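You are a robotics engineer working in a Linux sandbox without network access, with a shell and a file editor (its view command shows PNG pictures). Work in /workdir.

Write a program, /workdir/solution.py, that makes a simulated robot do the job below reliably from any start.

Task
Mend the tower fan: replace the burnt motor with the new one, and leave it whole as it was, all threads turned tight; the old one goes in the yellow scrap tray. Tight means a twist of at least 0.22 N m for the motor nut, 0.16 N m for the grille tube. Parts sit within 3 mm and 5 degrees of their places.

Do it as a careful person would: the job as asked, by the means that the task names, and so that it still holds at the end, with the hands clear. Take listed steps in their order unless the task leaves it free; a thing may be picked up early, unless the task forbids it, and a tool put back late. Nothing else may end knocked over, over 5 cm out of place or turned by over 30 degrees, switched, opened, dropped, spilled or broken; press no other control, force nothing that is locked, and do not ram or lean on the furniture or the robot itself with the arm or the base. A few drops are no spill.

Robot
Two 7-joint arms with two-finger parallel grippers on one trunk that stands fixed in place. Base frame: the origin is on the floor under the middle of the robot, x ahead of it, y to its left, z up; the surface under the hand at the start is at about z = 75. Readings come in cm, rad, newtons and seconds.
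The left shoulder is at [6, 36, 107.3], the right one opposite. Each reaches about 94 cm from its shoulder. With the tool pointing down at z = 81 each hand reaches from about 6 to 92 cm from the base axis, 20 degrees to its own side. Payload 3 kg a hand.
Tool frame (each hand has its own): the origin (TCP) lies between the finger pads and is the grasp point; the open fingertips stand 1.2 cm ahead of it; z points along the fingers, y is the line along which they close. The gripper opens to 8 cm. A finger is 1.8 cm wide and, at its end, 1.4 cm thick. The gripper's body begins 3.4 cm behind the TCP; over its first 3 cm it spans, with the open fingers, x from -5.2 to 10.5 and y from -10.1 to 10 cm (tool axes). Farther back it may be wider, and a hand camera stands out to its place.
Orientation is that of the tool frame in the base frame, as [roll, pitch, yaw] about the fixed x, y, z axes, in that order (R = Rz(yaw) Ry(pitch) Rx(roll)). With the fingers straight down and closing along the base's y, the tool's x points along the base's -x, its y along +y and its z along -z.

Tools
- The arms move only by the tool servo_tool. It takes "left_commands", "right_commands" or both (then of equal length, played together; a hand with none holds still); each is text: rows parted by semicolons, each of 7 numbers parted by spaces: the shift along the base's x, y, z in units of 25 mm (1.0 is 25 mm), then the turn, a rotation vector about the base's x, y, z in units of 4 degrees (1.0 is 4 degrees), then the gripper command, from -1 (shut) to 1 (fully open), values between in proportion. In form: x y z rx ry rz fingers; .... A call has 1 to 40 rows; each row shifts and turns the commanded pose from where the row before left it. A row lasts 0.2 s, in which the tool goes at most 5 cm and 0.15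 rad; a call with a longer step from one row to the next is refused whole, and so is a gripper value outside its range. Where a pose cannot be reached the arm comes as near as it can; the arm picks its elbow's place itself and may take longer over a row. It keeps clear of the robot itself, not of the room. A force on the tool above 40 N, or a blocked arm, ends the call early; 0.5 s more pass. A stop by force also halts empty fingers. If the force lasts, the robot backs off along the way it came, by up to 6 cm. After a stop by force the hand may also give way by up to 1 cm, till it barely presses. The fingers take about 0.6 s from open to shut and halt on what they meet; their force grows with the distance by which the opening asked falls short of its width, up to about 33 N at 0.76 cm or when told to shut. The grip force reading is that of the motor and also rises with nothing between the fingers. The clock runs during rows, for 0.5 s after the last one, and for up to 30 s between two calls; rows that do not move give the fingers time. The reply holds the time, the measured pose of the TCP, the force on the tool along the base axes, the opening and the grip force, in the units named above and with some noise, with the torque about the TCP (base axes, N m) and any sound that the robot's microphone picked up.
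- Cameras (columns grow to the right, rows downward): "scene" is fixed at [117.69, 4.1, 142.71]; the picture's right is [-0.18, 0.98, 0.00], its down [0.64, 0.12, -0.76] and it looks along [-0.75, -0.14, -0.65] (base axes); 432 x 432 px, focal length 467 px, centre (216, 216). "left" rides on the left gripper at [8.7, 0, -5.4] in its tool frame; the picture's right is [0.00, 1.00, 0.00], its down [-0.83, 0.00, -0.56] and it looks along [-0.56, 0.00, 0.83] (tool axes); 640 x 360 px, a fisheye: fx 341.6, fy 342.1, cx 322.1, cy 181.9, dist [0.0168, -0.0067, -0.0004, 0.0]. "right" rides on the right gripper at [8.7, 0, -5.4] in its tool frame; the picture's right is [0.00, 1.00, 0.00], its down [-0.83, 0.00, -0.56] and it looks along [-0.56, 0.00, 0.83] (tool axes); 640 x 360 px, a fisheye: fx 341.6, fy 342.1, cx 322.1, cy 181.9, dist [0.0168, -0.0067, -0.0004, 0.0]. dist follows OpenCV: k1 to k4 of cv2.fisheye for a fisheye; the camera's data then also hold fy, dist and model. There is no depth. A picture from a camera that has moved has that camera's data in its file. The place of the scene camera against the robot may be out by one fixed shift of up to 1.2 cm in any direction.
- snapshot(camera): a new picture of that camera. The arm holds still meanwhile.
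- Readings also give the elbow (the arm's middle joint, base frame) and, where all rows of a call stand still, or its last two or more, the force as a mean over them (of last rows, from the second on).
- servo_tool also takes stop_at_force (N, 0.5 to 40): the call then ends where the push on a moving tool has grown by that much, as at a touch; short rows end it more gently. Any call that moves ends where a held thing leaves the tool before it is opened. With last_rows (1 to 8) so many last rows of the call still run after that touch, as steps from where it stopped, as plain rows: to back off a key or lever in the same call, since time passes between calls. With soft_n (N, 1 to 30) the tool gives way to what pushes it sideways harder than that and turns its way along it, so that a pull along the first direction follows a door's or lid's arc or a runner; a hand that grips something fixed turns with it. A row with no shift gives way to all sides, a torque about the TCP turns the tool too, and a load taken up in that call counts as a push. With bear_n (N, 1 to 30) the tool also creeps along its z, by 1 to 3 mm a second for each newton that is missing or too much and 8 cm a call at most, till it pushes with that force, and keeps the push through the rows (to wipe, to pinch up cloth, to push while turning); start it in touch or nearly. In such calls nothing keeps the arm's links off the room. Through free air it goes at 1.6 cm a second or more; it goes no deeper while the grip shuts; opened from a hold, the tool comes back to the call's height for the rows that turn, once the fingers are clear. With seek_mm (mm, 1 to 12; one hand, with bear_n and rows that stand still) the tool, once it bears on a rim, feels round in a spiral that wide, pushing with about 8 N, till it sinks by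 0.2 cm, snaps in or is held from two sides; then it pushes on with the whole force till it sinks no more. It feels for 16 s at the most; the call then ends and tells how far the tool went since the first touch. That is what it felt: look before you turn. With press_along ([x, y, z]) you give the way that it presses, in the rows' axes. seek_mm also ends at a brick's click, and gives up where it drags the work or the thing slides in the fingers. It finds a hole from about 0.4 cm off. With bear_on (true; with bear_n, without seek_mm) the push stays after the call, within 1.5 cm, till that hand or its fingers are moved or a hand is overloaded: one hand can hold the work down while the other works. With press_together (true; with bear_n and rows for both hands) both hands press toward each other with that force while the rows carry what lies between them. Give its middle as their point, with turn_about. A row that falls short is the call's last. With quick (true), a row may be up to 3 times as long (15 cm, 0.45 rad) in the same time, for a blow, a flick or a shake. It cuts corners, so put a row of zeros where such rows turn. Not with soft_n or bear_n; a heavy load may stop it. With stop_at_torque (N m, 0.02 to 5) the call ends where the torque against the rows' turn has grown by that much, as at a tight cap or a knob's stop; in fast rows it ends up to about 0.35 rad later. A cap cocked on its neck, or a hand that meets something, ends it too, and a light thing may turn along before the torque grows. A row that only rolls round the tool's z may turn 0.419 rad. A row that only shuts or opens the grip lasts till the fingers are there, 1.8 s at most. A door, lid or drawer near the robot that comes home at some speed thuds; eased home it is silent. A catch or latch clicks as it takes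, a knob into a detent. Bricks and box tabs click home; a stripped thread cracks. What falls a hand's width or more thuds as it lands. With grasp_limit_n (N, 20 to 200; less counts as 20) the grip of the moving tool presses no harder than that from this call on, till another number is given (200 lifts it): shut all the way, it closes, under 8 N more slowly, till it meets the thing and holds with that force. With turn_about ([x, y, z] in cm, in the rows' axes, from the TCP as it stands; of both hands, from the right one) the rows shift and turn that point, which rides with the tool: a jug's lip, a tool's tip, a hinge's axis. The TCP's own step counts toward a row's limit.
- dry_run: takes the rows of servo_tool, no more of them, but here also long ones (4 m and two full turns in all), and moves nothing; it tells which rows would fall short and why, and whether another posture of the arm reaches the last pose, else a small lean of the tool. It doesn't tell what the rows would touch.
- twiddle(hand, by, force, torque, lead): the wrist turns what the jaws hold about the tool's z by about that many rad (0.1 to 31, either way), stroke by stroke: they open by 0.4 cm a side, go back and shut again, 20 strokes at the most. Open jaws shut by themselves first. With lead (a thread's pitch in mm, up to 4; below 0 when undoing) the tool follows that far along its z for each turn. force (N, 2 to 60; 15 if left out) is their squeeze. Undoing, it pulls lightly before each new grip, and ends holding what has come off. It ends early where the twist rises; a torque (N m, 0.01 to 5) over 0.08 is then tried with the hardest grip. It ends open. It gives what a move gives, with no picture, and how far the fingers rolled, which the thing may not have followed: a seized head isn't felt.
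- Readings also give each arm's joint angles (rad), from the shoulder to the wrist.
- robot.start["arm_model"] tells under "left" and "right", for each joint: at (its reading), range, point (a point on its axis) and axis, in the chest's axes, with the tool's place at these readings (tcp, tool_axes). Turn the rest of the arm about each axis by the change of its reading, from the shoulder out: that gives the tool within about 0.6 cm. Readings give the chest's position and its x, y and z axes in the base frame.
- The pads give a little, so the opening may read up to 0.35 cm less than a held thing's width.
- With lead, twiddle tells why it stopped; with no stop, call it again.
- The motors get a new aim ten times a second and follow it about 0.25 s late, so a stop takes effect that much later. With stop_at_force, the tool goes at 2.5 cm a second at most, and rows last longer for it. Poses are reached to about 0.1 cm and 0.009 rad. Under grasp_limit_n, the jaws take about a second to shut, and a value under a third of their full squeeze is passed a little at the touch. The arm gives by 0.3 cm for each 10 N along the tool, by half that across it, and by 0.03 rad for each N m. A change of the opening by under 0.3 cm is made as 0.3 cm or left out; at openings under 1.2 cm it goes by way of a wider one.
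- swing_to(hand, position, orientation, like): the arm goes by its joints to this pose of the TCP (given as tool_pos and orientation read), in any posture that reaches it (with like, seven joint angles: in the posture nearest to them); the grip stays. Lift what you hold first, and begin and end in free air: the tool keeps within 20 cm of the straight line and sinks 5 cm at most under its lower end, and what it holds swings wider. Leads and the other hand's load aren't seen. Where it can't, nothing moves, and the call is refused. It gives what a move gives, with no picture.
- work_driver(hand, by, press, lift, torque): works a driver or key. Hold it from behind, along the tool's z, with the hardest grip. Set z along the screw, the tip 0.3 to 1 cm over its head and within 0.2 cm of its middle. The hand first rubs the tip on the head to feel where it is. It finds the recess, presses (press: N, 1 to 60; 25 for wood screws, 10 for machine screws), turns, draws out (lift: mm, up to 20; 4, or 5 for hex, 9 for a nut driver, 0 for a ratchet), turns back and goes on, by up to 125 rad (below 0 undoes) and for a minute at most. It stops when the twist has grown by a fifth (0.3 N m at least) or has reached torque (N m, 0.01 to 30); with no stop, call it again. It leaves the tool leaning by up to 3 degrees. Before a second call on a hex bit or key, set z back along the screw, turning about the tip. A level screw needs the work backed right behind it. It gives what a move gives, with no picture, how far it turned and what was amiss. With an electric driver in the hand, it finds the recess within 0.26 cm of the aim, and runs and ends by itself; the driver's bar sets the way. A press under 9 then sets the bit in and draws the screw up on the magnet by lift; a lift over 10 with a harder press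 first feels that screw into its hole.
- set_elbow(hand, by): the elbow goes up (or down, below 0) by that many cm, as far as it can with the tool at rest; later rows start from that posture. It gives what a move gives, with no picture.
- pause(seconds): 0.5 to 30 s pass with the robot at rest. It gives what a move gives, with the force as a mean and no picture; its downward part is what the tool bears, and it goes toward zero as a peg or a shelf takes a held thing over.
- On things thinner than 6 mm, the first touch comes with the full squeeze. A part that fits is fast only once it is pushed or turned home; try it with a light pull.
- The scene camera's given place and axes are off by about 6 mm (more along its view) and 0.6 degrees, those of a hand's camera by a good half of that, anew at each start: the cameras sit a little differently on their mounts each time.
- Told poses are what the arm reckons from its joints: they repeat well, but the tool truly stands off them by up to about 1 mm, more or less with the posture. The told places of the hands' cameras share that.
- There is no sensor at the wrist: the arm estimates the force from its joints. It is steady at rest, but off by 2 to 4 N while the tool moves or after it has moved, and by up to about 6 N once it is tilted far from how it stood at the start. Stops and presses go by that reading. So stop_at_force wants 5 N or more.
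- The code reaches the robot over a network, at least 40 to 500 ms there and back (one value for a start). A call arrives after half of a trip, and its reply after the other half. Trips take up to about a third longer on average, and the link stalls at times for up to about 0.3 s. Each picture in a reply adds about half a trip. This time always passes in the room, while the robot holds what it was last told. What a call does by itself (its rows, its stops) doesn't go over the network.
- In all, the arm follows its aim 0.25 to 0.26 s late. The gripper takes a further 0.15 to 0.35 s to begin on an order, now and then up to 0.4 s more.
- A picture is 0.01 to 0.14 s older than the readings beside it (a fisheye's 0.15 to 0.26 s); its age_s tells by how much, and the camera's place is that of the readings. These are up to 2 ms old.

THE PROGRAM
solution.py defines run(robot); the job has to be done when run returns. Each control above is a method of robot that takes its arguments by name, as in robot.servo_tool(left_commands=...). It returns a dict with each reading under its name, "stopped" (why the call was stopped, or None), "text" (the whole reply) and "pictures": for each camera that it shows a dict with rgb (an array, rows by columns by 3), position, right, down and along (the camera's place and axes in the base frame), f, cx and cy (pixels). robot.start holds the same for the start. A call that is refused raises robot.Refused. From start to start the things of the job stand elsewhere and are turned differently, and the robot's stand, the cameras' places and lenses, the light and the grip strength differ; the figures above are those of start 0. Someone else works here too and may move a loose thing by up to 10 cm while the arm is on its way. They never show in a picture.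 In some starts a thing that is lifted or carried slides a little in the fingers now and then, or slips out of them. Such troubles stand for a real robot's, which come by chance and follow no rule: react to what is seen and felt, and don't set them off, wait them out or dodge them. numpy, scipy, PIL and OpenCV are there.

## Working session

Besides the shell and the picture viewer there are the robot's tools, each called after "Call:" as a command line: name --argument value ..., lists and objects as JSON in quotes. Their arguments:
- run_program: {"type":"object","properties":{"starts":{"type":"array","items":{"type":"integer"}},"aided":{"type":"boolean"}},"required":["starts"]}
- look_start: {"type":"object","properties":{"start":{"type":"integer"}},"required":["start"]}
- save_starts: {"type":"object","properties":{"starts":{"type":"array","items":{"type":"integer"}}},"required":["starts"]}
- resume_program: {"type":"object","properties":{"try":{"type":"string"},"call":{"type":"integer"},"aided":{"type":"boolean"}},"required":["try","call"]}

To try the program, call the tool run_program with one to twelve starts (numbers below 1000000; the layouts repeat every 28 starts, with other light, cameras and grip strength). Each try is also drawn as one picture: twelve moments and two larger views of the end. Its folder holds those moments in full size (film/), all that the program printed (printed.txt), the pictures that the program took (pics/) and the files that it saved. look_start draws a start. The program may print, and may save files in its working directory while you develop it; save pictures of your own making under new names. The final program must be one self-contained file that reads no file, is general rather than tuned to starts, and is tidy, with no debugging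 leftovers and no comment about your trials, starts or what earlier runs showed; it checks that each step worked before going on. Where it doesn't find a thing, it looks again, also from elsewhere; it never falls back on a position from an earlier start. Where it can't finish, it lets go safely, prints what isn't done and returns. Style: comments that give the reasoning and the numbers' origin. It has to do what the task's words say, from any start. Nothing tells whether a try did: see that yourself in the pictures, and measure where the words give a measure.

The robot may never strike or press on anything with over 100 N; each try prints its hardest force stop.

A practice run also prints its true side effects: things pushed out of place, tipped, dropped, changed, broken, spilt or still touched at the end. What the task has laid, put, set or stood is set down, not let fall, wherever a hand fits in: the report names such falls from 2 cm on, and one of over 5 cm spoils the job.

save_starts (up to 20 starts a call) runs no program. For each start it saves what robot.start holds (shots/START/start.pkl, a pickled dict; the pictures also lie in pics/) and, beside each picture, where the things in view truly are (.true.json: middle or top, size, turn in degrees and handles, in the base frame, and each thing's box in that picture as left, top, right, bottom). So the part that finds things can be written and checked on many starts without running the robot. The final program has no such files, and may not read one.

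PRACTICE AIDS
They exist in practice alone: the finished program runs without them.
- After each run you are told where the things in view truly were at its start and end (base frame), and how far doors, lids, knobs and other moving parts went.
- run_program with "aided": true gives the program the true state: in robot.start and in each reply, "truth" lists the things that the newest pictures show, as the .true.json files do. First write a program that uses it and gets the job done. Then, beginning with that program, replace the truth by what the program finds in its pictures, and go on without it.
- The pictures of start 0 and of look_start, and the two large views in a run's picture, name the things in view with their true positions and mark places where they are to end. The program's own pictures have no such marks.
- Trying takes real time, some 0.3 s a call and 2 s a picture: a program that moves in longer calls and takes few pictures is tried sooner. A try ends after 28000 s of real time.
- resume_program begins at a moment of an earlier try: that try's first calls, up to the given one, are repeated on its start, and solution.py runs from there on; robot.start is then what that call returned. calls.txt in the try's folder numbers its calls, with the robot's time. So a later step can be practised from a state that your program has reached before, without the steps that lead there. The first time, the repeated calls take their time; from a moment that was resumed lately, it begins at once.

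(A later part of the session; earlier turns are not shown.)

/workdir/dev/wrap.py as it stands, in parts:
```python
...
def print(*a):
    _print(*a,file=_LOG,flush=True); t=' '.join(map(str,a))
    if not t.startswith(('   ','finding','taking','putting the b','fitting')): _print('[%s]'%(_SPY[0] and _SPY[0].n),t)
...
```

```bash
cd /workdir && awk '/fitting the grille tube/,0' runs/027_start1/log.txt | cut -c1-230
```

```text
fitting the grille tube
   #282 514s(2) l n1 d[0. 0. 0.] t0 -> [75.03  4.77 94.79] y-24.4 l0.1 F[ 0.3  0.6 -1.3] T[-0.06  0.04  0.05] w7.42 
   #283 517s(3) l n9 d[ -8.99 -14.79  -1.39] t-13 -> [ 66.11 -10.02  93.41] y-37.6 l-0.2 F[-0.4  0.6 -1.4] T[-0.21 -0.11  0.25] w7.42 
   #284 look 
      sight grille tube [ 66.05 -10.02  75.  ] e0.95 c0.81 err[0.15 0.18 0.  ] tilt0 yaw95.0
   #285 518s(2) l n3 d[-0.06  0.   -0.01] t0 -> [ 66.07 -10.05  93.4 ] y-37.6 l0.1 F[-0.5  0.1 -1.5] T[-0.01  0.08  0.06] w7.42 
   #286 521s(3) l n11 d[-0.02  0.03 -4.6 ] t0 -> [ 66.04 -10.06  88.8 ] y-37.6 l0.1 F[-0.2  0.4 -1.6] T[-0.32 -0.06  0.01] w7.42 stop_at_force=8 
   #287 523s(3) l n1 d[0. 0. 0.] t0 -> [ 66.03 -10.07  88.81] y-37.6 l0.1 F[-0.2  0.5 -1.5] T[-0.33 -0.06  0.02] w5.71 
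   #288 525s(7) l n7 d[0.  0.  1.6] t0 -> [ 65.99 -10.04  90.38] y-37.6 l0.1 F[ 0.3 -0.1 -3.7] T[ 0.01 -0.02 -0.17] w5.71 stop_at_force=15 
   #289 look 
      held grille tube change [-0.01 -0.   -0.08] -0.4deg e0.80 c0.77 fit err[ 0.17  0.13 -0.05] tilt0 yaw95.0 nominal err[ 0.2   0.11 -0.13] tilt0 yaw95.0
   #290 529s(13) l n17 d[ 0.    0.   16.73] t0 -> [ 66.05 -10.03 107.13] y-37.6 l0.1 F[-1.3  0.9 -2.1] T[-0.22 -0.13 -0.07] w5.71 
   #291 look 
      held grille tube change [ 0.01 -0.   -0.12] -0.3deg e0.83 c0.85 fit err[0.1  0.15 0.01] tilt0 yaw95.0 nominal err[ 0.14  0.12 -0.1 ] tilt0 yaw95.0
   #292 532s(9) l n11 d[ 9.   14.77 -0.02] t13 -> [ 75.05   4.76 107.2 ] y-24.2 l0.2 F[ 0.2  0.4 -2.1] T[-0.32  0.12  0.15] w5.71 
   #293 look 
      held grille tube change [-0.  -0.  -0.1] -0.5deg e0.86 c0.91 fit err[ 0.07  0.09 -0.05] tilt0 yaw109.0 nominal err[ 0.12  0.07 -0.15] tilt0 yaw109.0
      sight base [75.03  4.65 75.  ] e1.00 c1.00 err[0.03 0.05 0.  ] tilt0 yaw-146.0
   #294 534s(4) l n4 d[ 0.01 -0.1  -1.09] t0 -> [ 75.03   4.63 106.08] y-24.2 l0.2 F[ 0.5  0.2 -2. ] T[-0.07 -0.01 -0.07] w5.71 
   #295 535s(2) l n2 d[ 0.03  0.03 -0.17] t0 -> [ 75.08   4.74 105.9 ] y-24.2 l0.2 F[ 0.8 -0.1 -2.7] T[-0.12  0.03 -0.06] w5.71 
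   #296 541s(15) l n25 d[ -0.02  -0.08 -11.89] t0 -> [75.11  4.68 93.9 ] y-24.1 l0.2 F[ 1.5  0.  -2. ] T[-0.16  0.08  0.11] w5.71 stop_at_force=6 
   #297 542s(2) l n2 d[-0.05 -0.02  0.01] t0 -> [75.11  4.67 93.91] y-24.1 l0.2 F[ 1.4  0.  -1.9] T[-0.16  0.07  0.09] w5.71 
   #298 546s(10) l n17 d[-0.05 -0.01 -2.3 ] t0 -> [75.02  4.7  92.01] y-24.1 l0.2 F[ 0.3  0.2 -0.7] T[0.03 0.15 0.09] w5.71 stop_at_force=6 stopped in row 15 (left hand): FORCE
   #299 547s(3) l n1 d[0. 0. 0.] t0 -> [75.02  4.71 92.02] y-24.1 l-0.0 F[ 1.   0.6 -0.6] T[-0.16  0.09  0.26] w7.42 
   #300 548s(3) l n6 d[0.   0.   3.98] t0 -> [75.01  4.65 96.  ] y-24.1 l0.2 F[ 0.4  0.  -2. ] T[0.04 0.01 0.03] w7.42 
   #301 look 
      sight base [75.05  4.7  75.  ] e1.00 c1.00 err[0.05 0.1  0.  ] tilt0 yaw-146.0
      sight grille tube [75.07  4.72 78.22] e0.97 c0.84 err[0.07 0.12 0.02] tilt0 yaw109.0
   #302 550s(1) l n1 d[0. 0. 0.] t0 -> [75.01  4.65 95.99] y-24.1 l0.2 F[ 0.4  0.2 -2. ] T[0.04 0.01 0.02] w7.42 
   #303 551s(2) l n3 d[0.04 0.05 0.01] t-0 -> [75.01  4.66 95.99] y-24.1 l0.2 F[ 0.4  0.1 -2. ] T[0.03 0.   0.02] w7.42 
   #304 look 
      sight base [75.05  4.7  75.  ] e1.00 c1.00 err[0.05 0.1  0.  ] tilt0 yaw-146.0
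      sight grille tube [75.07  4.73 78.22] e0.98 c0.90 err[0.07 0.13 0.02] tilt0 yaw109.0
   #305 552s(2) l n3 d[0.06 0.07 0.01] t-0 -> [75.13  4.75 96.02] y-24.1 l-0.5 F[ 0.4  0.  -1.7] T[-0.06  0.03  0.05] w7.42 
   #306 556s(4) l n13 d[-0.06 -0.02 -5.55] t0 -> [75.1   4.8  90.47] y-24.1 l-0.5 F[ 0.2 -0.1 -0.2] T[ 0.01  0.2  -0.05] w7.42 stop_at_force=8 
   #307 556s(1) l n1 d[0. 0. 0.] t0 -> [75.1   4.79 90.5 ] y-24.1 l-0.5 F[ 0.2 -0.1 -0.2] T[ 0.    0.19 -0.05] w7.42 
   #308 558s(2) l n6 d[0.  0.  0.4] t95 -> [75.15  4.83 90.94] y71.0 l-0.2 F[-0.2 -0.1 -1. ] T[-0.25  0.01 -0.06] w7.42 
   #309 559s(1) l n2 d[-0.1  -0.13 -0.44] t0 -> [75.    4.61 90.49] y70.5 l-0.2 F[ 0.1  0.1 -1.5] T[-0.08 -0.02 -0.08] w7.42 
   #310 561s(5) l n1 d[0. 0. 0.] t0 -> [74.97  4.66 90.48] y70.5 l-0.2 F[-0.9 -0.4 -1.6] T[-0.02 -0.1  -0.11] w5.69 
   #311 562s(6) l n4 d[0. 0. 0.] t0 -> [74.99  4.65 90.48] y70.5 l-0.2 F[-6.4  2.5 13.9] T[ 0.07  0.13 -0.09] w5.69 bear_n=13 
   #312 564s(6) l n32 d[0. 0. 0.] t-260 -> [75.03  4.62 90.48] y51.4 l-0.3 F[-2.3  2.   0.2] T[-0.08 -0.14  0.04] w5.69 bear_n=13 stop_at_torque=0.28 stopped in row 3 (left hand): the torque grew by the amount asked
   #313 566s(8) l n6 d[0. 0. 0.] t-3 -> [75.08  4.65 90.47] y48.5 l-0.4 F[-7.4  4.5 15.8] T[-0.18  0.23  0.07] w5.69 bear_n=15 
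   #314 568s(8) l n6 d[0. 0. 0.] t-3 -> [75.09  4.65 90.46] y45.6 l-0.5 F[-7.7  3.4 15.5] T[-0.04  0.19  0.02] w5.69 bear_n=15 
   #315 575s(35) l n30 d[0. 0. 0.] t-235 -> [75.21  4.7  90.25] y170.7 l-0.0 F[-2.9  5.4 13.6] T[-0.12 -0.03  0.07] w5.69 bear_n=13 stop_at_torque=0.28 
   #316 577s(4) l n1 d[0. 0. 0.] t0 -> [75.2   4.71 90.25] y170.7 l-0.0 F[ 0.5  1.  -0.7] T[-0.26 -0.04  0.04] w7.49 
   #317 580s(4) l n13 d[0.   0.   1.25] t260 -> [75.12  4.6  90.61] y70.8 l-0.3 F[ 0.6  0.3 -0.8] T[-0.15  0.11  0.09] w7.49 
   #318 581s(2) l n2 d[-0.07  0.1  -0.36] t0 -> [75.    4.69 90.26] y70.4 l-0.4 F[ 0.5  0.6 -1.1] T[-0.22  0.13  0.21] w7.49 
   #319 583s(6) l n1 d[0. 0. 0.] t0 -> [75.11  4.63 90.25] y70.4 l-0.4 F[2.7 0.5 0.9] T[-0.14  0.29 -0.02] w5.67 
   #320 584s(9) l n4 d[0. 0. 0.] t0 -> [75.15  4.63 90.23] y70.4 l-0.3 F[ 2.1  0.  12.2] T[-0.03  0.31 -0.07] w5.67 bear_n=13 
   #321 588s(20) l n32 d[0. 0. 0.] t-260 -> [75.1   4.7  90.19] y9.1 l-0.6 F[-0.3  1.2  1.7] T[-0.27 -0.01 -0.04] w5.67 bear_n=13 stop_at_torque=0.28 stopped in row 8 (left hand): the torque grew by the amount asked
   #322 589s(10) l n6 d[0. 0. 0.] t-3 -> [75.11  4.69 90.18] y6.4 l-0.8 F[-6.6  4.2 15.6] T[-0.29  0.01  0.09] w5.67 bear_n=15 
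   #323 591s(9) l n6 d[0. 0. 0.] t-3 -> [75.14  4.69 90.18] y3.0 l-0.8 F[-6.4  3.8 15.1] T[-0.01  0.12 -0.06] w5.67 bear_n=15 
   #324 600s(49) l n25 d[0. 0. 0.] t-192 -> [75.34  4.71 90.01] y170.8 l-0.3 F[ 2.9  1.5 13.1] T[-0.25  0.26 -0.15] w5.67 bear_n=13 stop_at_torque=0.28 
   #325 602s(5) l n1 d[0. 0. 0.] t0 -> [75.33  4.71 90.  ] y170.7 l-0.3 F[ 1.5  0.4 -1.7] T[-0.28  0.28 -0.14] w7.47 
   #326 605s(4) l n13 d[0.   0.   1.25] t260 -> [75.23  4.71 90.31] y71.0 l-0.4 F[-0.1  0.2 -1.2] T[-0.18  0.04  0.06] w7.47 
   #327 606s(1) l n2 d[-0.18 -0.01 -0.31] t0 -> [74.93  4.7  90.01] y70.5 l-0.5 F[ 1.2 -0.6 -1.2] T[0.12 0.13 0.05] w7.47 
   #328 608s(5) l n1 d[0. 0. 0.] t0 -> [75.02  4.69 90.05] y70.5 l-0.4 F[ 2.6 -1.2  1.1] T[-0.08  0.1   0.12] w5.67 
   #329 609s(5) l n4 d[0. 0. 0.] t0 -> [75.11  4.65 90.02] y70.5 l-0.5 F[ 3.6 -0.5 13.7] T[0.04 0.53 0.19] w5.67 bear_n=13 
   #330 615s(28) l n32 d[0. 0. 0.] t-260 -> [75.04  4.52 89.85] y-146.4 l-0.5 F[2.4 1.9 0.8] T[-0.11  0.01 -0.02] w5.69 bear_n=13 stop_at_torque=0.28 stopped in row 25 (left hand): the torque grew by the amount asked
   #331 617s(11) l n6 d[0. 0. 0.] t-3 -> [75.11  4.5  89.82] y-148.7 l-0.3 F[-3.8  4.6 14.5] T[-0.17  0.22  0.54] w5.69 bear_n=15 
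   #332 619s(9) l n6 d[0. 0. 0.] t-3 -> [75.18  4.53 89.83] y-151.5 l-0.1 F[-0.7  2.9 15.4] T[0.   0.26 0.23] w5.69 bear_n=15 
   #333 620s(10) l n6 d[0. 0. 0.] t-3 -> [75.21  4.53 89.83] y-154.9 l-0.1 F[-0.8  2.4 15.1] T[0.11 0.19 0.25] w5.69 bear_n=15 
   #334 622s(9) l n6 d[0. 0. 0.] t-3 -> [75.24  4.5  89.84] y-158.2 l-0.2 F[-2.4  4.4 15.3] T[-0.06  0.13  0.12] w5.67 bear_n=15 
   #335 623s(5) l n7 d[0. 0. 0.] t-31 -> [75.2   4.46 89.81] y-159.5 l-0.2 F[ 1.  -0.3  0. ] T[-0.18  0.18 -0.03] w5.67 bear_n=13 stop_at_torque=0.28 stopped in row 2 (left hand): the torque grew by the amount asked
   #336 625s(7) l n6 d[0. 0. 0.] t-3 -> [75.22  4.45 89.81] y-162.3 l-0.0 F[-4.7  1.  15.7] T[0.1  0.36 0.1 ] w5.67 bear_n=15 
   #337 627s(6) l n6 d[0. 0. 0.] t-3 -> [75.25  4.45 89.8 ] y-165.4 l0.1 F[-6.6  1.7 15.9] T[0.13 0.05 0.08] w5.67 bear_n=15 
   #338 628s(4) l n6 d[0. 0. 0.] t-24 -> [75.42  4.55 89.82] y-173.4 l0.1 F[ 0.8  0.1 -0.8] T[-0.11 -0.19  0.2 ] w5.67 bear_n=13 stop_at_torque=0.28 stopped in row 3 (left hand): the torque grew by the amount asked
   #339 630s(8) l n6 d[0. 0. 0.] t-3 -> [75.45  4.54 89.82] y-176.5 l0.4 F[-5.8  3.3 15.5] T[0.09 0.04 0.18] w5.67 bear_n=15 
   #340 632s(9) l n6 d[0. 0. 0.] t-3 -> [75.49  4.56 89.8 ] y-179.1 l0.4 F[-3.5  2.7 15. ] T[0.02 0.18 0.4 ] w5.69 bear_n=15 
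   #341 634s(9) l n6 d[0. 0. 0.] t-3 -> [75.53  4.57 89.8 ] y178.2 l0.3 F[-4.6  4.1 16.1] T[0.17 0.07 0.25] w5.69 bear_n=15 
   #342 635s(10) l n6 d[0. 0. 0.] t-3 -> [75.57  4.6  89.8 ] y175.1 l0.3 F[-4.5  3.9 16.2] T[ 0.19 -0.09  0.36] w5.69 bear_n=15 
   #343 637s(9) l n6 d[0. 0. 0.] t-3 -> [75.58  4.59 89.8 ] y171.9 l0.3 F[-3.2  4.7 15.8] T[0.17 0.16 0.2 ] w5.69 bear_n=15 
   #344 639s(10) l n6 d[0. 0. 0.] t-3 -> [75.58  4.58 89.8 ] y168.7 l0.4 F[ 0.3  4.  14.4] T[-0.08  0.02  0.14] w5.67 bear_n=15 
   #345 641s(5) l n1 d[0. 0. 0.] t0 -> [75.57  4.59 89.8 ] y168.8 l0.4 F[ 0.   0.6 -0.9] T[-0.1   0.02  0.04] w7.47 
   #346 644s(4) l n13 d[0.   0.   1.38] t262 -> [75.42  4.57 90.09] y70.7 l0.2 F[-0.7  0.1 -0.8] T[-0.12  0.02 -0.05] w7.47 
   #347 645s(2) l n2 d[-0.37  0.13 -0.24] t0 -> [75.12  4.67 89.85] y70.2 l0.2 F[-0.2  0.5 -1.5] T[-0.14  0.02  0.27] w7.47 
   #348 647s(7) l n1 d[0. 0. 0.] t0 -> [75.11  4.67 89.94] y70.2 l0.2 F[ 1.8 -0.5 -0.7] T[ 0.   -0.01  0.14] w5.71 
   #349 648s(7) l n4 d[0. 0. 0.] t0 -> [75.22  4.62 89.88] y70.2 l0.2 F[ 3.4 -0.8 13.2] T[0.05 0.38 0.16] w5.71 bear_n=13 
   #350 649s(9) l n32 d[0. 0. 0.] t-260 -> [75.15  4.63 89.77] y50.9 l0.1 F[-0.5  0.1  1.3] T[-0.12 -0.02 -0.12] w5.69 bear_n=13 stop_at_torque=0.28 stopped in row 3 (left hand): the torque grew by the amount asked
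   #351 651s(10) l n6 d[0. 0. 0.] t-3 -> [75.18  4.64 89.76] y48.6 l0.0 F[-5.5  2.6 15.2] T[-0.16  0.08  0.14] w5.69 bear_n=15 
   #352 653s(10) l n6 d[0. 0. 0.] t-3 -> [75.28  4.7  89.75] y45.6 l0.0 F[-4.6  3.3 14.5] T[-0.14  0.04  0.14] w5.69 bear_n=15 
   #353 654s(6) l n30 d[0. 0. 0.] t-235 -> [75.32  4.54 89.77] y38.4 l0.0 F[-1.2  0.7  0.1] T[-0.17  0.03 -0.01] w5.69 bear_n=13 stop_at_torque=0.28 stopped in row 3 (left hand): the torque grew by the amount asked
   #354 656s(9) l n6 d[0. 0. 0.] t-3 -> [75.34  4.53 89.76] y35.7 l-0.2 F[-5.6  3.2 15. ] T[ 0.04  0.01 -0.01] w5.69 bear_n=15 
   #355 658s(9) l n6 d[0. 0. 0.] t-3 -> [75.36  4.54 89.75] y32.8 l-0.4 F[-5.   3.1 13.9] T[0.09 0.12 0.01] w5.69 bear_n=15 
   #356 659s(4) l n28 d[0. 0. 0.] t-222 -> [75.51  4.56 89.75] y29.5 l-0.3 F[-1.1 -0.9 -0.4] T[-0.23 -0.08  0.01] w5.69 bear_n=13 stop_at_torque=0.28 stopped in row 2 (left hand): the torque grew by the amount asked
   #357 661s(7) l n6 d[0. 0. 0.] t-3 -> [75.52  4.56 89.74] y26.3 l-0.5 F[-6.5  0.3 14.6] T[ 0.01 -0.02  0.27] w5.69 bear_n=15 
   #358 662s(8) l n6 d[0. 0. 0.] t-3 -> [75.54  4.57 89.73] y23.5 l-0.8 F[-6.4  1.1 14.9] T[-0.09  0.22  0.15] w5.67 bear_n=15 
   #359 664s(7) l n27 d[0. 0. 0.] t-213 -> [75.75  4.6  89.73] y5.4 l-1.0 F[ 0.3  0.5 -0.8] T[-0.06 -0.09 -0.03] w5.69 bear_n=13 stop_at_torque=0.28 stopped in row 3 (left hand): the torque grew by the amount asked
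   #360 666s(11) l n6 d[0. 0. 0.] t-3 -> [75.84  4.63 89.73] y3.1 l-1.4 F[-5.1  2.  13.7] T[-0.13 -0.03  0.11] w5.69 bear_n=15 
   #361 667s(12) l n6 d[0. 0. 0.] t-3 -> [75.96  4.69 89.72] y0.1 l-1.4 F[-5.7  3.4 15.5] T[ 0.25 -0.17  0.24] w5.69 bear_n=15 
   #362 669s(7) l n25 d[0. 0. 0.] t-189 -> [75.92  4.54 89.71] y-11.6 l-1.5 F[-0.9  2.   0.3] T[-0.13  0.07 -0.02] w5.69 bear_n=13 stop_at_torque=0.28 stopped in row 3 (left hand): the torque grew by the amount asked
   #363 670s(9) l n6 d[0. 0. 0.] t-3 -> [76.01  4.55 89.7 ] y-14.5 l-1.9 F[-6.1  4.4 14.6] T[-0.2  -0.03  0.08] w5.69 bear_n=15 
   #364 672s(10) l n6 d[0. 0. 0.] t-3 -> [76.15  4.64 89.71] y-17.2 l-2.0 F[-3.6  4.4 14.6] T[ 0.02 -0.1   0.11] w5.69 bear_n=15 
   #365 674s(6) l n23 d[0. 0. 0.] t-172 -> [76.1   4.39 89.7 ] y-28.4 l-2.1 F[0.3 1.8 0.4] T[-0.08  0.07  0.1 ] w5.67 bear_n=13 stop_at_torque=0.28 stopped in row 3 (left hand): the torque grew by the amount asked
   #366 675s(7) l n6 d[0. 0. 0.] t-3 -> [76.21  4.41 89.69] y-31.2 l-2.4 F[-4.5  5.3 14.4] T[-0.14  0.2   0.12] w5.65 bear_n=15 
   #367 677s(7) l n6 d[0. 0. 0.] t-3 -> [76.26  4.43 89.68] y-34.3 l-2.5 F[-4.4  4.8 13.8] T[-0.15 -0.03 -0.04] w5.65 bear_n=15 
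   #368 678s(5) l n21 d[0. 0. 0.] t-155 -> [76.34  4.32 89.69] y-38.2 l-2.6 F[ 2.   0.4 -2.4] T[-0.19  0.08  0.11] w5.65 bear_n=13 stop_at_torque=0.28 stopped in row 2 (left hand): the torque grew by the amount asked
   #369 680s(7) l n6 d[0. 0. 0.] t-3 -> [76.38  4.31 89.68] y-41.0 l-3.0 F[-4.9  4.1 15.3] T[-0.26  0.19  0.07] w5.65 bear_n=15 
   #370 682s(9) l n6 d[0. 0. 0.] t-3 -> [76.46  4.42 89.65] y-43.8 l-3.2 F[-3.1  2.8 14. ] T[-0.17 -0.08  0.22] w5.65 bear_n=15 
   #371 683s(8) l n20 d[0. 0. 0.] t-146 -> [76.54  4.25 89.68] y-62.7 l-3.1 F[ 0.3  0.2 -0.1] T[-0.2  -0.03 -0.07] w5.67 bear_n=13 stop_at_torque=0.28 stopped in row 3 (left hand): the torque grew by the amount asked
   #372 685s(11) l n6 d[0. 0. 0.] t-3 -> [76.71  4.23 89.68] y-65.2 l-3.3 F[-3.7  4.6 15.1] T[-0.24  0.15  0.32] w5.67 bear_n=15 
   #373 687s(9) l n6 d[0. 0. 0.] t-3 -> [76.81  4.15 89.67] y-68.0 l-3.5 F[-0.7  3.7 14.6] T[-0.24  0.08  0.16] w5.69 bear_n=15 
   #374 689s(10) l n6 d[0. 0. 0.] t-3 -> [76.85  4.08 89.63] y-70.7 l-3.5 F[-0.2  3.6 16.4] T[-0.36  0.29  0.52] w5.69 bear_n=15 
   #375 690s(9) l n6 d[0. 0. 0.] t-3 -> [76.79  3.96 89.63] y-73.9 l-3.7 F[-0.9  0.3 15.2] T[-0.07  0.19  0.4 ] w5.69 bear_n=15 
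   #376 692s(6) l n1 d[0. 0. 0.] t0 -> [76.79  3.97 89.63] y-73.9 l-3.7 F[-0.1  0.  -1.8] T[0.05 0.04 0.02] w7.49 
   #377 693s(2) l n2 d[0.   0.   1.38] t0 -> [76.65  4.14 89.86] y-74.7 l-3.3 F[ 0.3 -0.4 -2.3] T[ 0.03  0.11 -0.03] w7.49 
   #378 695s(5) l n6 d[-1.6   0.56  1.54] t0 -> [75.05  4.64 91.39] y-74.7 l-3.3 F[ 3.7  1.  -1.8] T[-0.19  0.02 -0.06] w7.51 
   #379 697s(8) l n1 d[0. 0. 0.] t0 -> [75.09  4.71 91.5 ] y-74.5 l-3.4 F[ 3.3  0.7 -0.2] T[-0.07 -0.05  0.2 ] w5.72 
   #380 700s(16) l n12 d[0. 0. 0.] t0 -> [75.74  4.73 91.12] y-74.2 l-4.3 F[ 9.4  4.1 25.9] T[-0.33 -0.28 -0.02] w5.63 bear_n=26 
   #381 702s(10) l n1 d[0. 0. 0.] t0 -> [75.77  4.74 91.12] y-74.2 l-4.3 F[ 0.   0.4 -2.1] T[-0.22 -0.05 -0.02] w7.42 
   #382 704s(5) l n8 d[0.   0.   6.57] t0 -> [75.04  4.54 95.75] y-74.6 l-3.2 F[ 1.1  0.6 -2.3] T[-0.12  0.09 -0.18] w7.42 
   #383 look 
      sight base [76.75  4.14 75.  ] e0.95 c1.00 err[0.15 0.14 0.  ] tilt0 yaw100.0
      sight grille tube [76.79  4.13 77.61] e0.98 c0.80 err[0.19 0.13 0.01] tilt0 yaw-5.0
The fan is mended.
   #384 709s(7) l n20 d[-33.04  25.35  18.56] t65 -> [ 42.04  29.87 114.3 ] y-9.8 l-0.1 F[ 1.   1.3 -1.6] T[-0.17  0.03  0.12] w7.42 
REAL 1835 s, cpu 14 s, calls 384, pics 64
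```

```bash
cd /workdir && awk '/fitting the grille tube/,0' runs/027_start3/log.txt | cut -c1-200 | tail -70
```

```text
   #332 630s(5) l n8 d[0. 0. 0.] t-38 -> [77.65 13.07 89.88] y-146.4 l0.5 F[-0.2 -0.9  1.6] T[ 0.17 -0.08  0.02] w5.67 bear_n=13 stop_at_torque=0.28 stopped in row 2 (left hand): the torque grew by th
   #333 632s(9) l n6 d[0. 0. 0.] t-3 -> [77.69 13.06 89.86] y-148.7 l0.6 F[-5.5  0.5 14.9] T[0.33 0.04 0.17] w5.67 bear_n=15 
   #334 634s(9) l n6 d[0. 0. 0.] t-3 -> [77.71 13.07 89.85] y-151.8 l0.8 F[-6.2  0.4 16. ] T[0.25 0.07 0.24] w5.67 bear_n=15 
   #335 635s(7) l n7 d[0. 0. 0.] t-31 -> [77.83 13.06 89.83] y-175.4 l0.7 F[-0.8 -0.8  1.2] T[ 0.42 -0.09 -0.03] w5.64 bear_n=13 stop_at_torque=0.28 stopped in row 4 (left hand): the torque grew by th
   #336 637s(8) l n6 d[0. 0. 0.] t-3 -> [77.85 13.05 89.83] y-178.1 l1.0 F[-5.   1.  15.2] T[0.29 0.   0.15] w5.64 bear_n=15 
   #337 639s(8) l n6 d[0. 0. 0.] t-3 -> [77.93 13.09 89.81] y178.8 l1.1 F[-6.   4.  15.4] T[ 0.22 -0.04  0.19] w5.64 bear_n=15 
   #338 641s(8) l n1 d[0. 0. 0.] t0 -> [77.9 13.1 89.8] y178.8 l1.1 F[ 0.1 -0.5 -0.3] T[ 0.1  -0.12  0.08] w7.44 
   #339 644s(4) l n13 d[0.   0.   1.38] t258 -> [77.92 13.08 90.3 ] y77.3 l0.8 F[ 1.5 -0.9  0.6] T[ 0.07 -0.03  0.05] w7.44 
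   #340 646s(2) l n3 d[-0.75  0.06 -0.45] t0 -> [77.13 13.09 89.91] y76.7 l0.7 F[ 0.9 -1.5  0.6] T[ 0.08 -0.1  -0.05] w7.44 
   #341 647s(6) l n1 d[0. 0. 0.] t0 -> [77.18 13.04 89.98] y76.7 l0.8 F[ 2.8 -1.3  0.7] T[ 0.17 -0.16  0.  ] w5.70 heard: pop
   #342 649s(8) l n4 d[0. 0. 0.] t0 -> [77.27 13.03 89.96] y76.7 l0.7 F[ 4.8 -2.7 12.5] T[0.38 0.18 0.  ] w5.70 bear_n=13 
   #343 650s(6) l n32 d[0. 0. 0.] t-259 -> [77.24 12.97 89.91] y61.1 l0.5 F[ 1.  -0.7  0.4] T[ 0.01 -0.06 -0.09] w5.70 bear_n=13 stop_at_torque=0.28 stopped in row 3 (left hand): the torque grew by th
   #344 652s(9) l n6 d[0. 0. 0.] t-3 -> [77.24 12.94 89.89] y58.6 l0.4 F[-5.  -0.3 16.4] T[0.4  0.21 0.19] w5.70 bear_n=15 
   #345 654s(9) l n6 d[0. 0. 0.] t-3 -> [77.25 12.97 89.88] y55.5 l0.3 F[-3.3  0.9 13.8] T[0.27 0.25 0.28] w5.70 bear_n=15 
   #346 656s(10) l n6 d[0. 0. 0.] t-3 -> [77.26 12.98 89.88] y52.6 l0.4 F[-5.1  0.6 15.4] T[0.41 0.09 0.14] w5.70 bear_n=15 
   #347 657s(6) l n30 d[0. 0. 0.] t-235 -> [77.4  12.94 89.88] y35.0 l0.3 F[-0.7 -1.5  0.7] T[ 0.24 -0.23 -0.08] w5.70 bear_n=13 stop_at_torque=0.28 heard: snap|stopped in row 3 (left hand): the torqu
   #348 659s(7) l n6 d[0. 0. 0.] t-3 -> [77.42 12.94 89.87] y32.6 l0.0 F[-5.9  2.  14.6] T[ 0.28 -0.05  0.13] w5.70 bear_n=15 
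   #349 661s(8) l n6 d[0. 0. 0.] t-3 -> [77.45 12.97 89.87] y29.1 l0.0 F[-7.6  1.1 14.4] T[ 0.3  -0.24  0.08] w5.70 bear_n=15 
   #350 662s(7) l n27 d[0. 0. 0.] t-212 -> [77.52 12.82 89.89] y9.2 l-0.1 F[-1.7 -0.5  0.9] T[ 0.16 -0.25 -0.09] w5.70 bear_n=13 stop_at_torque=0.28 stopped in row 3 (left hand): the torque grew by th
   #351 664s(9) l n6 d[0. 0. 0.] t-3 -> [77.64 12.93 89.88] y6.9 l-0.5 F[-6.7  1.2 15.6] T[ 0.31 -0.19  0.18] w5.70 bear_n=15 
   #352 666s(9) l n6 d[0. 0. 0.] t-3 -> [77.69 12.99 89.86] y3.7 l-0.5 F[-6.   1.8 14.4] T[ 0.29 -0.35  0.22] w5.70 bear_n=15 
   #353 668s(8) l n24 d[0. 0. 0.] t-187 -> [77.78 12.86 89.86] y-15.0 l-0.6 F[-0.8 -1.7 -0.2] T[ 0.17 -0.17 -0.05] w5.70 bear_n=13 stop_at_torque=0.28 stopped in row 3 (left hand): the torque grew by 
   #354 669s(7) l n6 d[0. 0. 0.] t-3 -> [77.83 12.86 89.86] y-17.4 l-1.0 F[-6.6  1.1 15.1] T[ 0.16 -0.18  0.05] w5.70 bear_n=15 
   #355 671s(7) l n6 d[0. 0. 0.] t-3 -> [77.9  12.9  89.85] y-20.6 l-1.1 F[-5.6  2.1 15.2] T[ 0.18 -0.29  0.1 ] w5.70 bear_n=15 
   #356 673s(6) l n22 d[0. 0. 0.] t-162 -> [78.   12.71 89.87] y-37.4 l-1.0 F[ 0.1 -0.8  1. ] T[ 0.14 -0.14 -0.09] w5.70 bear_n=13 stop_at_torque=0.28 stopped in row 3 (left hand): the torque grew by 
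   #357 674s(8) l n6 d[0. 0. 0.] t-3 -> [78.04 12.71 89.86] y-40.1 l-1.3 F[-5.1  0.9 14. ] T[ 0.22 -0.14  0.09] w5.70 bear_n=15 
   #358 676s(9) l n6 d[0. 0. 0.] t-3 -> [78.16 12.77 89.85] y-42.9 l-1.2 F[-4.3  2.  15.3] T[ 0.   -0.15  0.1 ] w5.70 bear_n=15 
   #359 678s(7) l n19 d[0. 0. 0.] t-140 -> [78.3  12.54 89.83] y-57.0 l-1.5 F[-0.5 -2.   1.2] T[ 0.2  -0.24 -0.03] w5.70 bear_n=13 stop_at_torque=0.28 stopped in row 3 (left hand): the torque grew by 
   #360 680s(10) l n6 d[0. 0. 0.] t-3 -> [78.33 12.54 89.83] y-59.5 l-1.8 F[-4.5 -1.3 15.2] T[0.17 0.06 0.21] w5.70 bear_n=15 
   #361 681s(11) l n6 d[0. 0. 0.] t-3 -> [78.35 12.55 89.82] y-62.6 l-1.7 F[-6.5 -0.6 14.6] T[0.07 0.07 0.18] w5.70 bear_n=15 
   #362 683s(7) l n17 d[0. 0. 0.] t-120 -> [78.35 12.57 89.81] y-80.9 l-1.7 F[-1.2 -0.4  2.3] T[ 0.2  -0.21 -0.04] w5.70 bear_n=13 stop_at_torque=0.28 stopped in row 3 (left hand): the torque grew by 
   #363 685s(7) l n6 d[0. 0. 0.] t-3 -> [78.4  12.55 89.8 ] y-83.4 l-1.8 F[-5.9  3.1 14.4] T[0.15 0.02 0.09] w5.70 bear_n=15 
   #364 686s(8) l n6 d[0. 0. 0.] t-3 -> [78.47 12.54 89.81] y-86.3 l-1.9 F[-6.3  2.6 14.8] T[0.26 0.02 0.08] w5.70 bear_n=15 
   #365 687s(5) l n14 d[0. 0. 0.] t-97 -> [78.48 12.53 89.81] y-87.0 l-1.9 F[-0.2 -0.3  1.2] T[ 0.18 -0.17  0.07] w5.70 bear_n=13 stop_at_torque=0.28 stopped in row 2 (left hand): the torque grew by t
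   #366 689s(9) l n6 d[0. 0. 0.] t-3 -> [78.51 12.52 89.8 ] y-90.0 l-2.1 F[-6.1  1.  16.1] T[0.31 0.   0.06] w5.70 bear_n=15 
   #367 691s(8) l n6 d[0. 0. 0.] t-3 -> [78.54 12.52 89.8 ] y-92.9 l-2.3 F[-6.8 -0.1 15.7] T[ 0.32 -0.01  0.11] w5.70 bear_n=15 
   #368 692s(7) l n13 d[0. 0. 0.] t-90 -> [78.52 12.37 89.81] y-108.2 l-2.1 F[ 0.9 -0.1  1.2] T[ 0.15 -0.05  0.04] w5.70 bear_n=13 stop_at_torque=0.28 stopped in row 3 (left hand): the torque grew by 
   #369 694s(9) l n6 d[0. 0. 0.] t-3 -> [78.55 12.36 89.8 ] y-110.7 l-2.2 F[-4.7  0.2 15.3] T[0.4  0.14 0.22] w5.70 bear_n=15 
   #370 696s(9) l n6 d[0. 0. 0.] t-3 -> [78.57 12.35 89.8 ] y-113.7 l-2.3 F[-5.8 -0.3 15.3] T[0.28 0.04 0.16] w5.70 bear_n=15 
   #371 698s(7) l n11 d[0. 0. 0.] t-69 -> [78.62 12.19 89.78] y-131.9 l-2.2 F[ 0.1 -0.6  0.7] T[ 0.17 -0.18  0.12] w5.70 bear_n=13 stop_at_torque=0.28 stopped in row 3 (left hand): the torque grew by 
   #372 699s(7) l n6 d[0. 0. 0.] t-3 -> [78.65 12.18 89.78] y-134.8 l-2.1 F[-5.5  1.1 15.8] T[0.25 0.06 0.17] w5.70 bear_n=15 
   #373 701s(9) l n6 d[0. 0. 0.] t-3 -> [78.67 12.18 89.77] y-137.8 l-2.0 F[-5.1 -0.1 14. ] T[0.27 0.09 0.26] w5.70 bear_n=15 
   #374 703s(7) l n9 d[0. 0. 0.] t-45 -> [78.84 12.1  89.76] y-152.6 l-2.0 F[-1.7 -1.5  1.8] T[ 0.21 -0.18 -0.08] w5.70 bear_n=13 stop_at_torque=0.28 stopped in row 3 (left hand): the torque grew by t
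   #375 705s(8) l n6 d[0. 0. 0.] t-3 -> [78.85 12.09 89.76] y-155.0 l-1.9 F[-6.  -0.3 14.9] T[ 0.39 -0.07  0.26] w5.70 bear_n=15 
   #376 706s(8) l n6 d[0. 0. 0.] t-3 -> [78.87 12.09 89.75] y-158.0 l-1.6 F[-4.   0.3 15.5] T[ 0.25 -0.12  0.17] w5.70 bear_n=15 
   #377 707s(4) l n6 d[0. 0. 0.] t-25 -> [78.89 12.11 89.75] y-158.5 l-1.7 F[-0.6  0.3 -0.1] T[ 0.12 -0.27  0.04] w5.70 bear_n=13 stop_at_torque=0.28 stopped in row 2 (left hand): the torque grew by t
   #378 709s(8) l n6 d[0. 0. 0.] t-3 -> [78.91 12.11 89.76] y-161.5 l-1.5 F[-6.2  0.9 14.1] T[ 0.31 -0.19  0.07] w5.70 bear_n=15 
   #379 711s(8) l n6 d[0. 0. 0.] t-3 -> [78.92 12.11 89.75] y-164.5 l-1.5 F[-3.9  1.3 15. ] T[ 0.2  -0.19  0.07] w5.70 bear_n=15 
   #380 713s(4) l n1 d[0. 0. 0.] t0 -> [78.91 12.11 89.75] y-164.5 l-1.5 F[-0.6 -1.4 -0.7] T[ 0.15 -0.19 -0.02] w7.50 
   #381 716s(4) l n12 d[0.   0.   1.38] t242 -> [78.89 12.13 90.14] y77.4 l-1.6 F[-0.8 -0.7 -0.4] T[ 0.14 -0.23  0.07] w7.50 
   #382 718s(5) l n6 d[-1.72  1.01 -0.29] t0 -> [77.3  13.05 90.  ] y76.9 l-1.6 F[ 4.3 -2.2  1.8] T[ 0.06 -0.14  0.  ] w7.53 
   #383 723s(25) l n1 d[0. 0. 0.] t0 -> [77.31 13.09 90.12] y77.1 l-1.8 F[ 5.5 -1.7  2.8] T[ 0.12 -0.3   0.02] w5.77 
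   #384 725s(6) l n4 d[0. 0. 0.] t0 -> [77.51 13.06 90.  ] y77.1 l-1.7 F[ 6.3 -1.5 11.5] T[ 0.1  -0.42  0.07] w5.74 bear_n=13 
   #385 728s(16) l n32 d[0. 0. 0.] t-260 -> [77.32 12.6  89.62] y-4.6 l-1.7 F[0.3 0.  0.1] T[ 0.61 -0.22 -0.07] w5.64 bear_n=13 stop_at_torque=0.28 stopped in row 11 (left hand): the torque grew by th
   #386 730s(10) l n6 d[0. 0. 0.] t-3 -> [77.4  12.34 89.54] y-6.9 l-1.9 F[-0.6 -0.8 15.6] T[0.63 0.18 0.48] w5.64 bear_n=15 
   #387 731s(11) l n6 d[0. 0. 0.] t-3 -> [77.36 12.36 89.54] y-9.7 l-2.0 F[-3.3 -0.6 14.9] T[0.56 0.02 0.51] w5.64 bear_n=15 
   #388 733s(10) l n6 d[0. 0. 0.] t-3 -> [77.38 12.5  89.52] y-12.8 l-2.0 F[-4.3  1.6 15.7] T[ 0.5  -0.16  0.4 ] w5.64 bear_n=15 
   #389 735s(6) l n1 d[0. 0. 0.] t0 -> [77.36 12.48 89.54] y-12.8 l-2.0 F[-1.4 -1.7  0.3] T[ 0.21 -0.28  0.  ] w7.44 
   #390 736s(2) l n2 d[0.   0.   1.38] t0 -> [77.3  12.49 89.96] y-13.8 l-1.7 F[ 0.8 -1.  -0.1] T[ 0.21  0.01 -0.01] w7.44 
   #391 738s(2) l n5 d[-0.13  0.65  1.44] t0 -> [77.17 13.13 91.37] y-13.8 l-1.7 F[ 0.1 -2.3  0.3] T[ 0.31 -0.24  0.02] w7.44 
   #392 739s(6) l n1 d[0. 0. 0.] t0 -> [77.23 13.08 91.45] y-13.5 l-1.8 F[-1.2 -4.2 -0.1] T[ 0.19 -0.24  0.  ] w5.64 
   #393 742s(16) l n12 d[0. 0. 0.] t0 -> [77.26 12.66 91.26] y-13.6 l-2.6 F[-8.2 -7.5 25.8] T[ 0.49 -0.16  0.03] w5.61 bear_n=26 
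   #394 744s(9) l n1 d[0. 0. 0.] t0 -> [77.4  12.68 91.3 ] y-13.6 l-2.6 F[-1.2 -3.2  0.5] T[ 0.43 -0.31 -0.04] w7.41 
   #395 747s(3) l n8 d[0.   0.   6.39] t0 -> [77.26 13.14 96.01] y-13.5 l-1.9 F[ 0.3 -1.5 -0.8] T[ 0.16 -0.11  0.02] w7.41 
   #396 look 
      sight base [76.77 12.55 75.  ] e1.00 c1.00 err[-0.13 -0.05  0.  ] tilt0 yaw-32.0
      sight grille tube [76.8  12.55 77.61] e0.95 c0.91 err[-0.1  -0.05  0.01] tilt0 yaw-59.0
The fan is mended.
   #397 752s(7) l n19 d[-35.26  16.73  18.29] t4 -> [ 42.04  29.88 114.27] y-9.9 l-0.1 F[-0.2 -1.1 -1.5] T[ 0.29 -0.19  0.01] w7.41 
REAL 1938 s, cpu 13 s, calls 397, pics 60
```

```bash
cd /workdir && ls runs/027_start1 | grep -v '^v' ; for s in 1 3 4 8; do echo "=== $s"; python3 - <<E
import re
L=open('runs/027_start$s/log.txt').read().split('\n')
sec=None
for l in L:
    if not l.startswith('   '): sec=l; print(l[:60]) if ('nut' in l or 'tube' in l) else None
    elif 'sight' in l and sec and ('nut' in sec or 'tube' in sec) and ('base' in l or 'nut' in l or 'tube' in l):
        m=re.search(r'sight (.*?) \[(.*?)\].*yaw(\S+)',l)
        if m: print('     ',m.group(1)[:6],m.group(2).split()[-1],m.group(3),end=';')
        if m and 'base' not in l: print()
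E
done 2>&1 | cut -c1-200
```

```text
calls.txt
film
film.png
log.txt
pics
printed.txt
solution.py
=== 1
taking off the grille tube
      base 75. -137.0;      grille 77.69 -137.0;
      base 75. -134.0;      grille 78.27 108.0;
      base 75. -134.0;      grille 78.23 108.0;
      grille 75. 95.0;
taking off the motor nut
      base 75. -134.0;      motor  78.03 -134.0;
      base 75. -134.0;      motor  78.63 12.0;
      base 75. -134.0;      motor  78.68 12.0;
      motor  75. 61.0;
fitting the motor nut
      motor  75. 61.0;
      base 75. -134.0;      base 75. -134.0;      motor  78.64 28.0;
      base 75. -134.0;      motor  78.63 28.0;
      base 75. -146.0;      motor  78.01 -2.0;
fitting the grille tube
      grille 75. 95.0;
      base 75. -146.0;      base 75. -146.0;      grille 78.22 109.0;
      base 75. -146.0;      grille 78.22 109.0;
      base 75. 100.0;      grille 77.61 -5.0;
=== 3
taking off the grille tube
      base 75. -151.0;      grille 77.64 -151.0;
      base 75. -149.0;      grille 78.22 172.0;
      base 75. -149.0;      grille 78.19 172.0;
      grille 75. -178.0;
taking off the motor nut
      base 75. -149.0;      motor  78.02 -149.0;
      base 75. -148.0;      motor  78.58 21.0;
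      base 75. -148.0;      motor  78.62 21.0;
      motor  75. 42.0;
fitting the motor nut
      motor  75. 42.0;
      base 75. -149.0;      base 75. -149.0;      motor  78.61 21.0;
      base 75. -149.0;      motor  78.6 21.0;
      base 75. -162.0;      motor  78. -13.0;
fitting the grille tube
      grille 75. -178.0;
      base 75. -162.0;      base 75. -162.0;      grille 78.18 172.0;
      base 75. -162.0;      grille 78.21 172.0;
      base 75. -32.0;      grille 77.61 -59.0;
=== 4
taking off the grille tube
      base 75. -117.0;      grille 77.64 -117.0;
      base 75. -106.0;      grille 78.23 -162.0;
      base 75. -106.0;      grille 78.23 -162.0;
      grille 75. -172.0;
taking off the motor nut
      base 75. -106.0;      motor  78.04 -106.0;
      base 75. -106.0;      motor  78.61 25.0;
      base 75. -106.0;      motor  78.68 25.0;
      motor  75. -13.0;
fitting the motor nut
      motor  75. -13.0;
      base 75. -106.0;      base 75. -106.0;      motor  78.66 26.0;
      base 75. -106.0;      motor  78.67 26.0;
      base 75. -107.0;      motor  78.07 6.0;
fitting the grille tube
      grille 75. -172.0;
      base 75. -107.0;      base 75. -107.0;      grille 78.24 -162.0;
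      base 75. -107.0;      grille 78.21 -162.0;
      base 75. -129.0;      grille 77.61 175.0;
=== 8
taking off the grille tube
      base 75. -129.0;      grille 77.62 -129.0;
      base 75. -129.0;      grille 78.22 -141.0;
      base 75. -129.0;      grille 78.23 -141.0;
      grille 75. -146.0;
taking off the motor nut
      base 75. -129.0;      motor  78.01 -129.0;
      base 75. -122.0;      motor  78.56 50.0;
      base 75. -122.0;      motor  78.62 50.0;
      motor  75. 54.0;
fitting the motor nut
      motor  75. 54.0;
      base 75. -122.0;      base 75. -122.0;      motor  78.62 66.0;
      base 75. -122.0;      motor  78.63 66.0;
      base 75. -129.0;      motor  78. 29.0;
fitting the grille tube
      grille 75. -146.0;
Not done: fitting the grille tube, and all that follows it (
```

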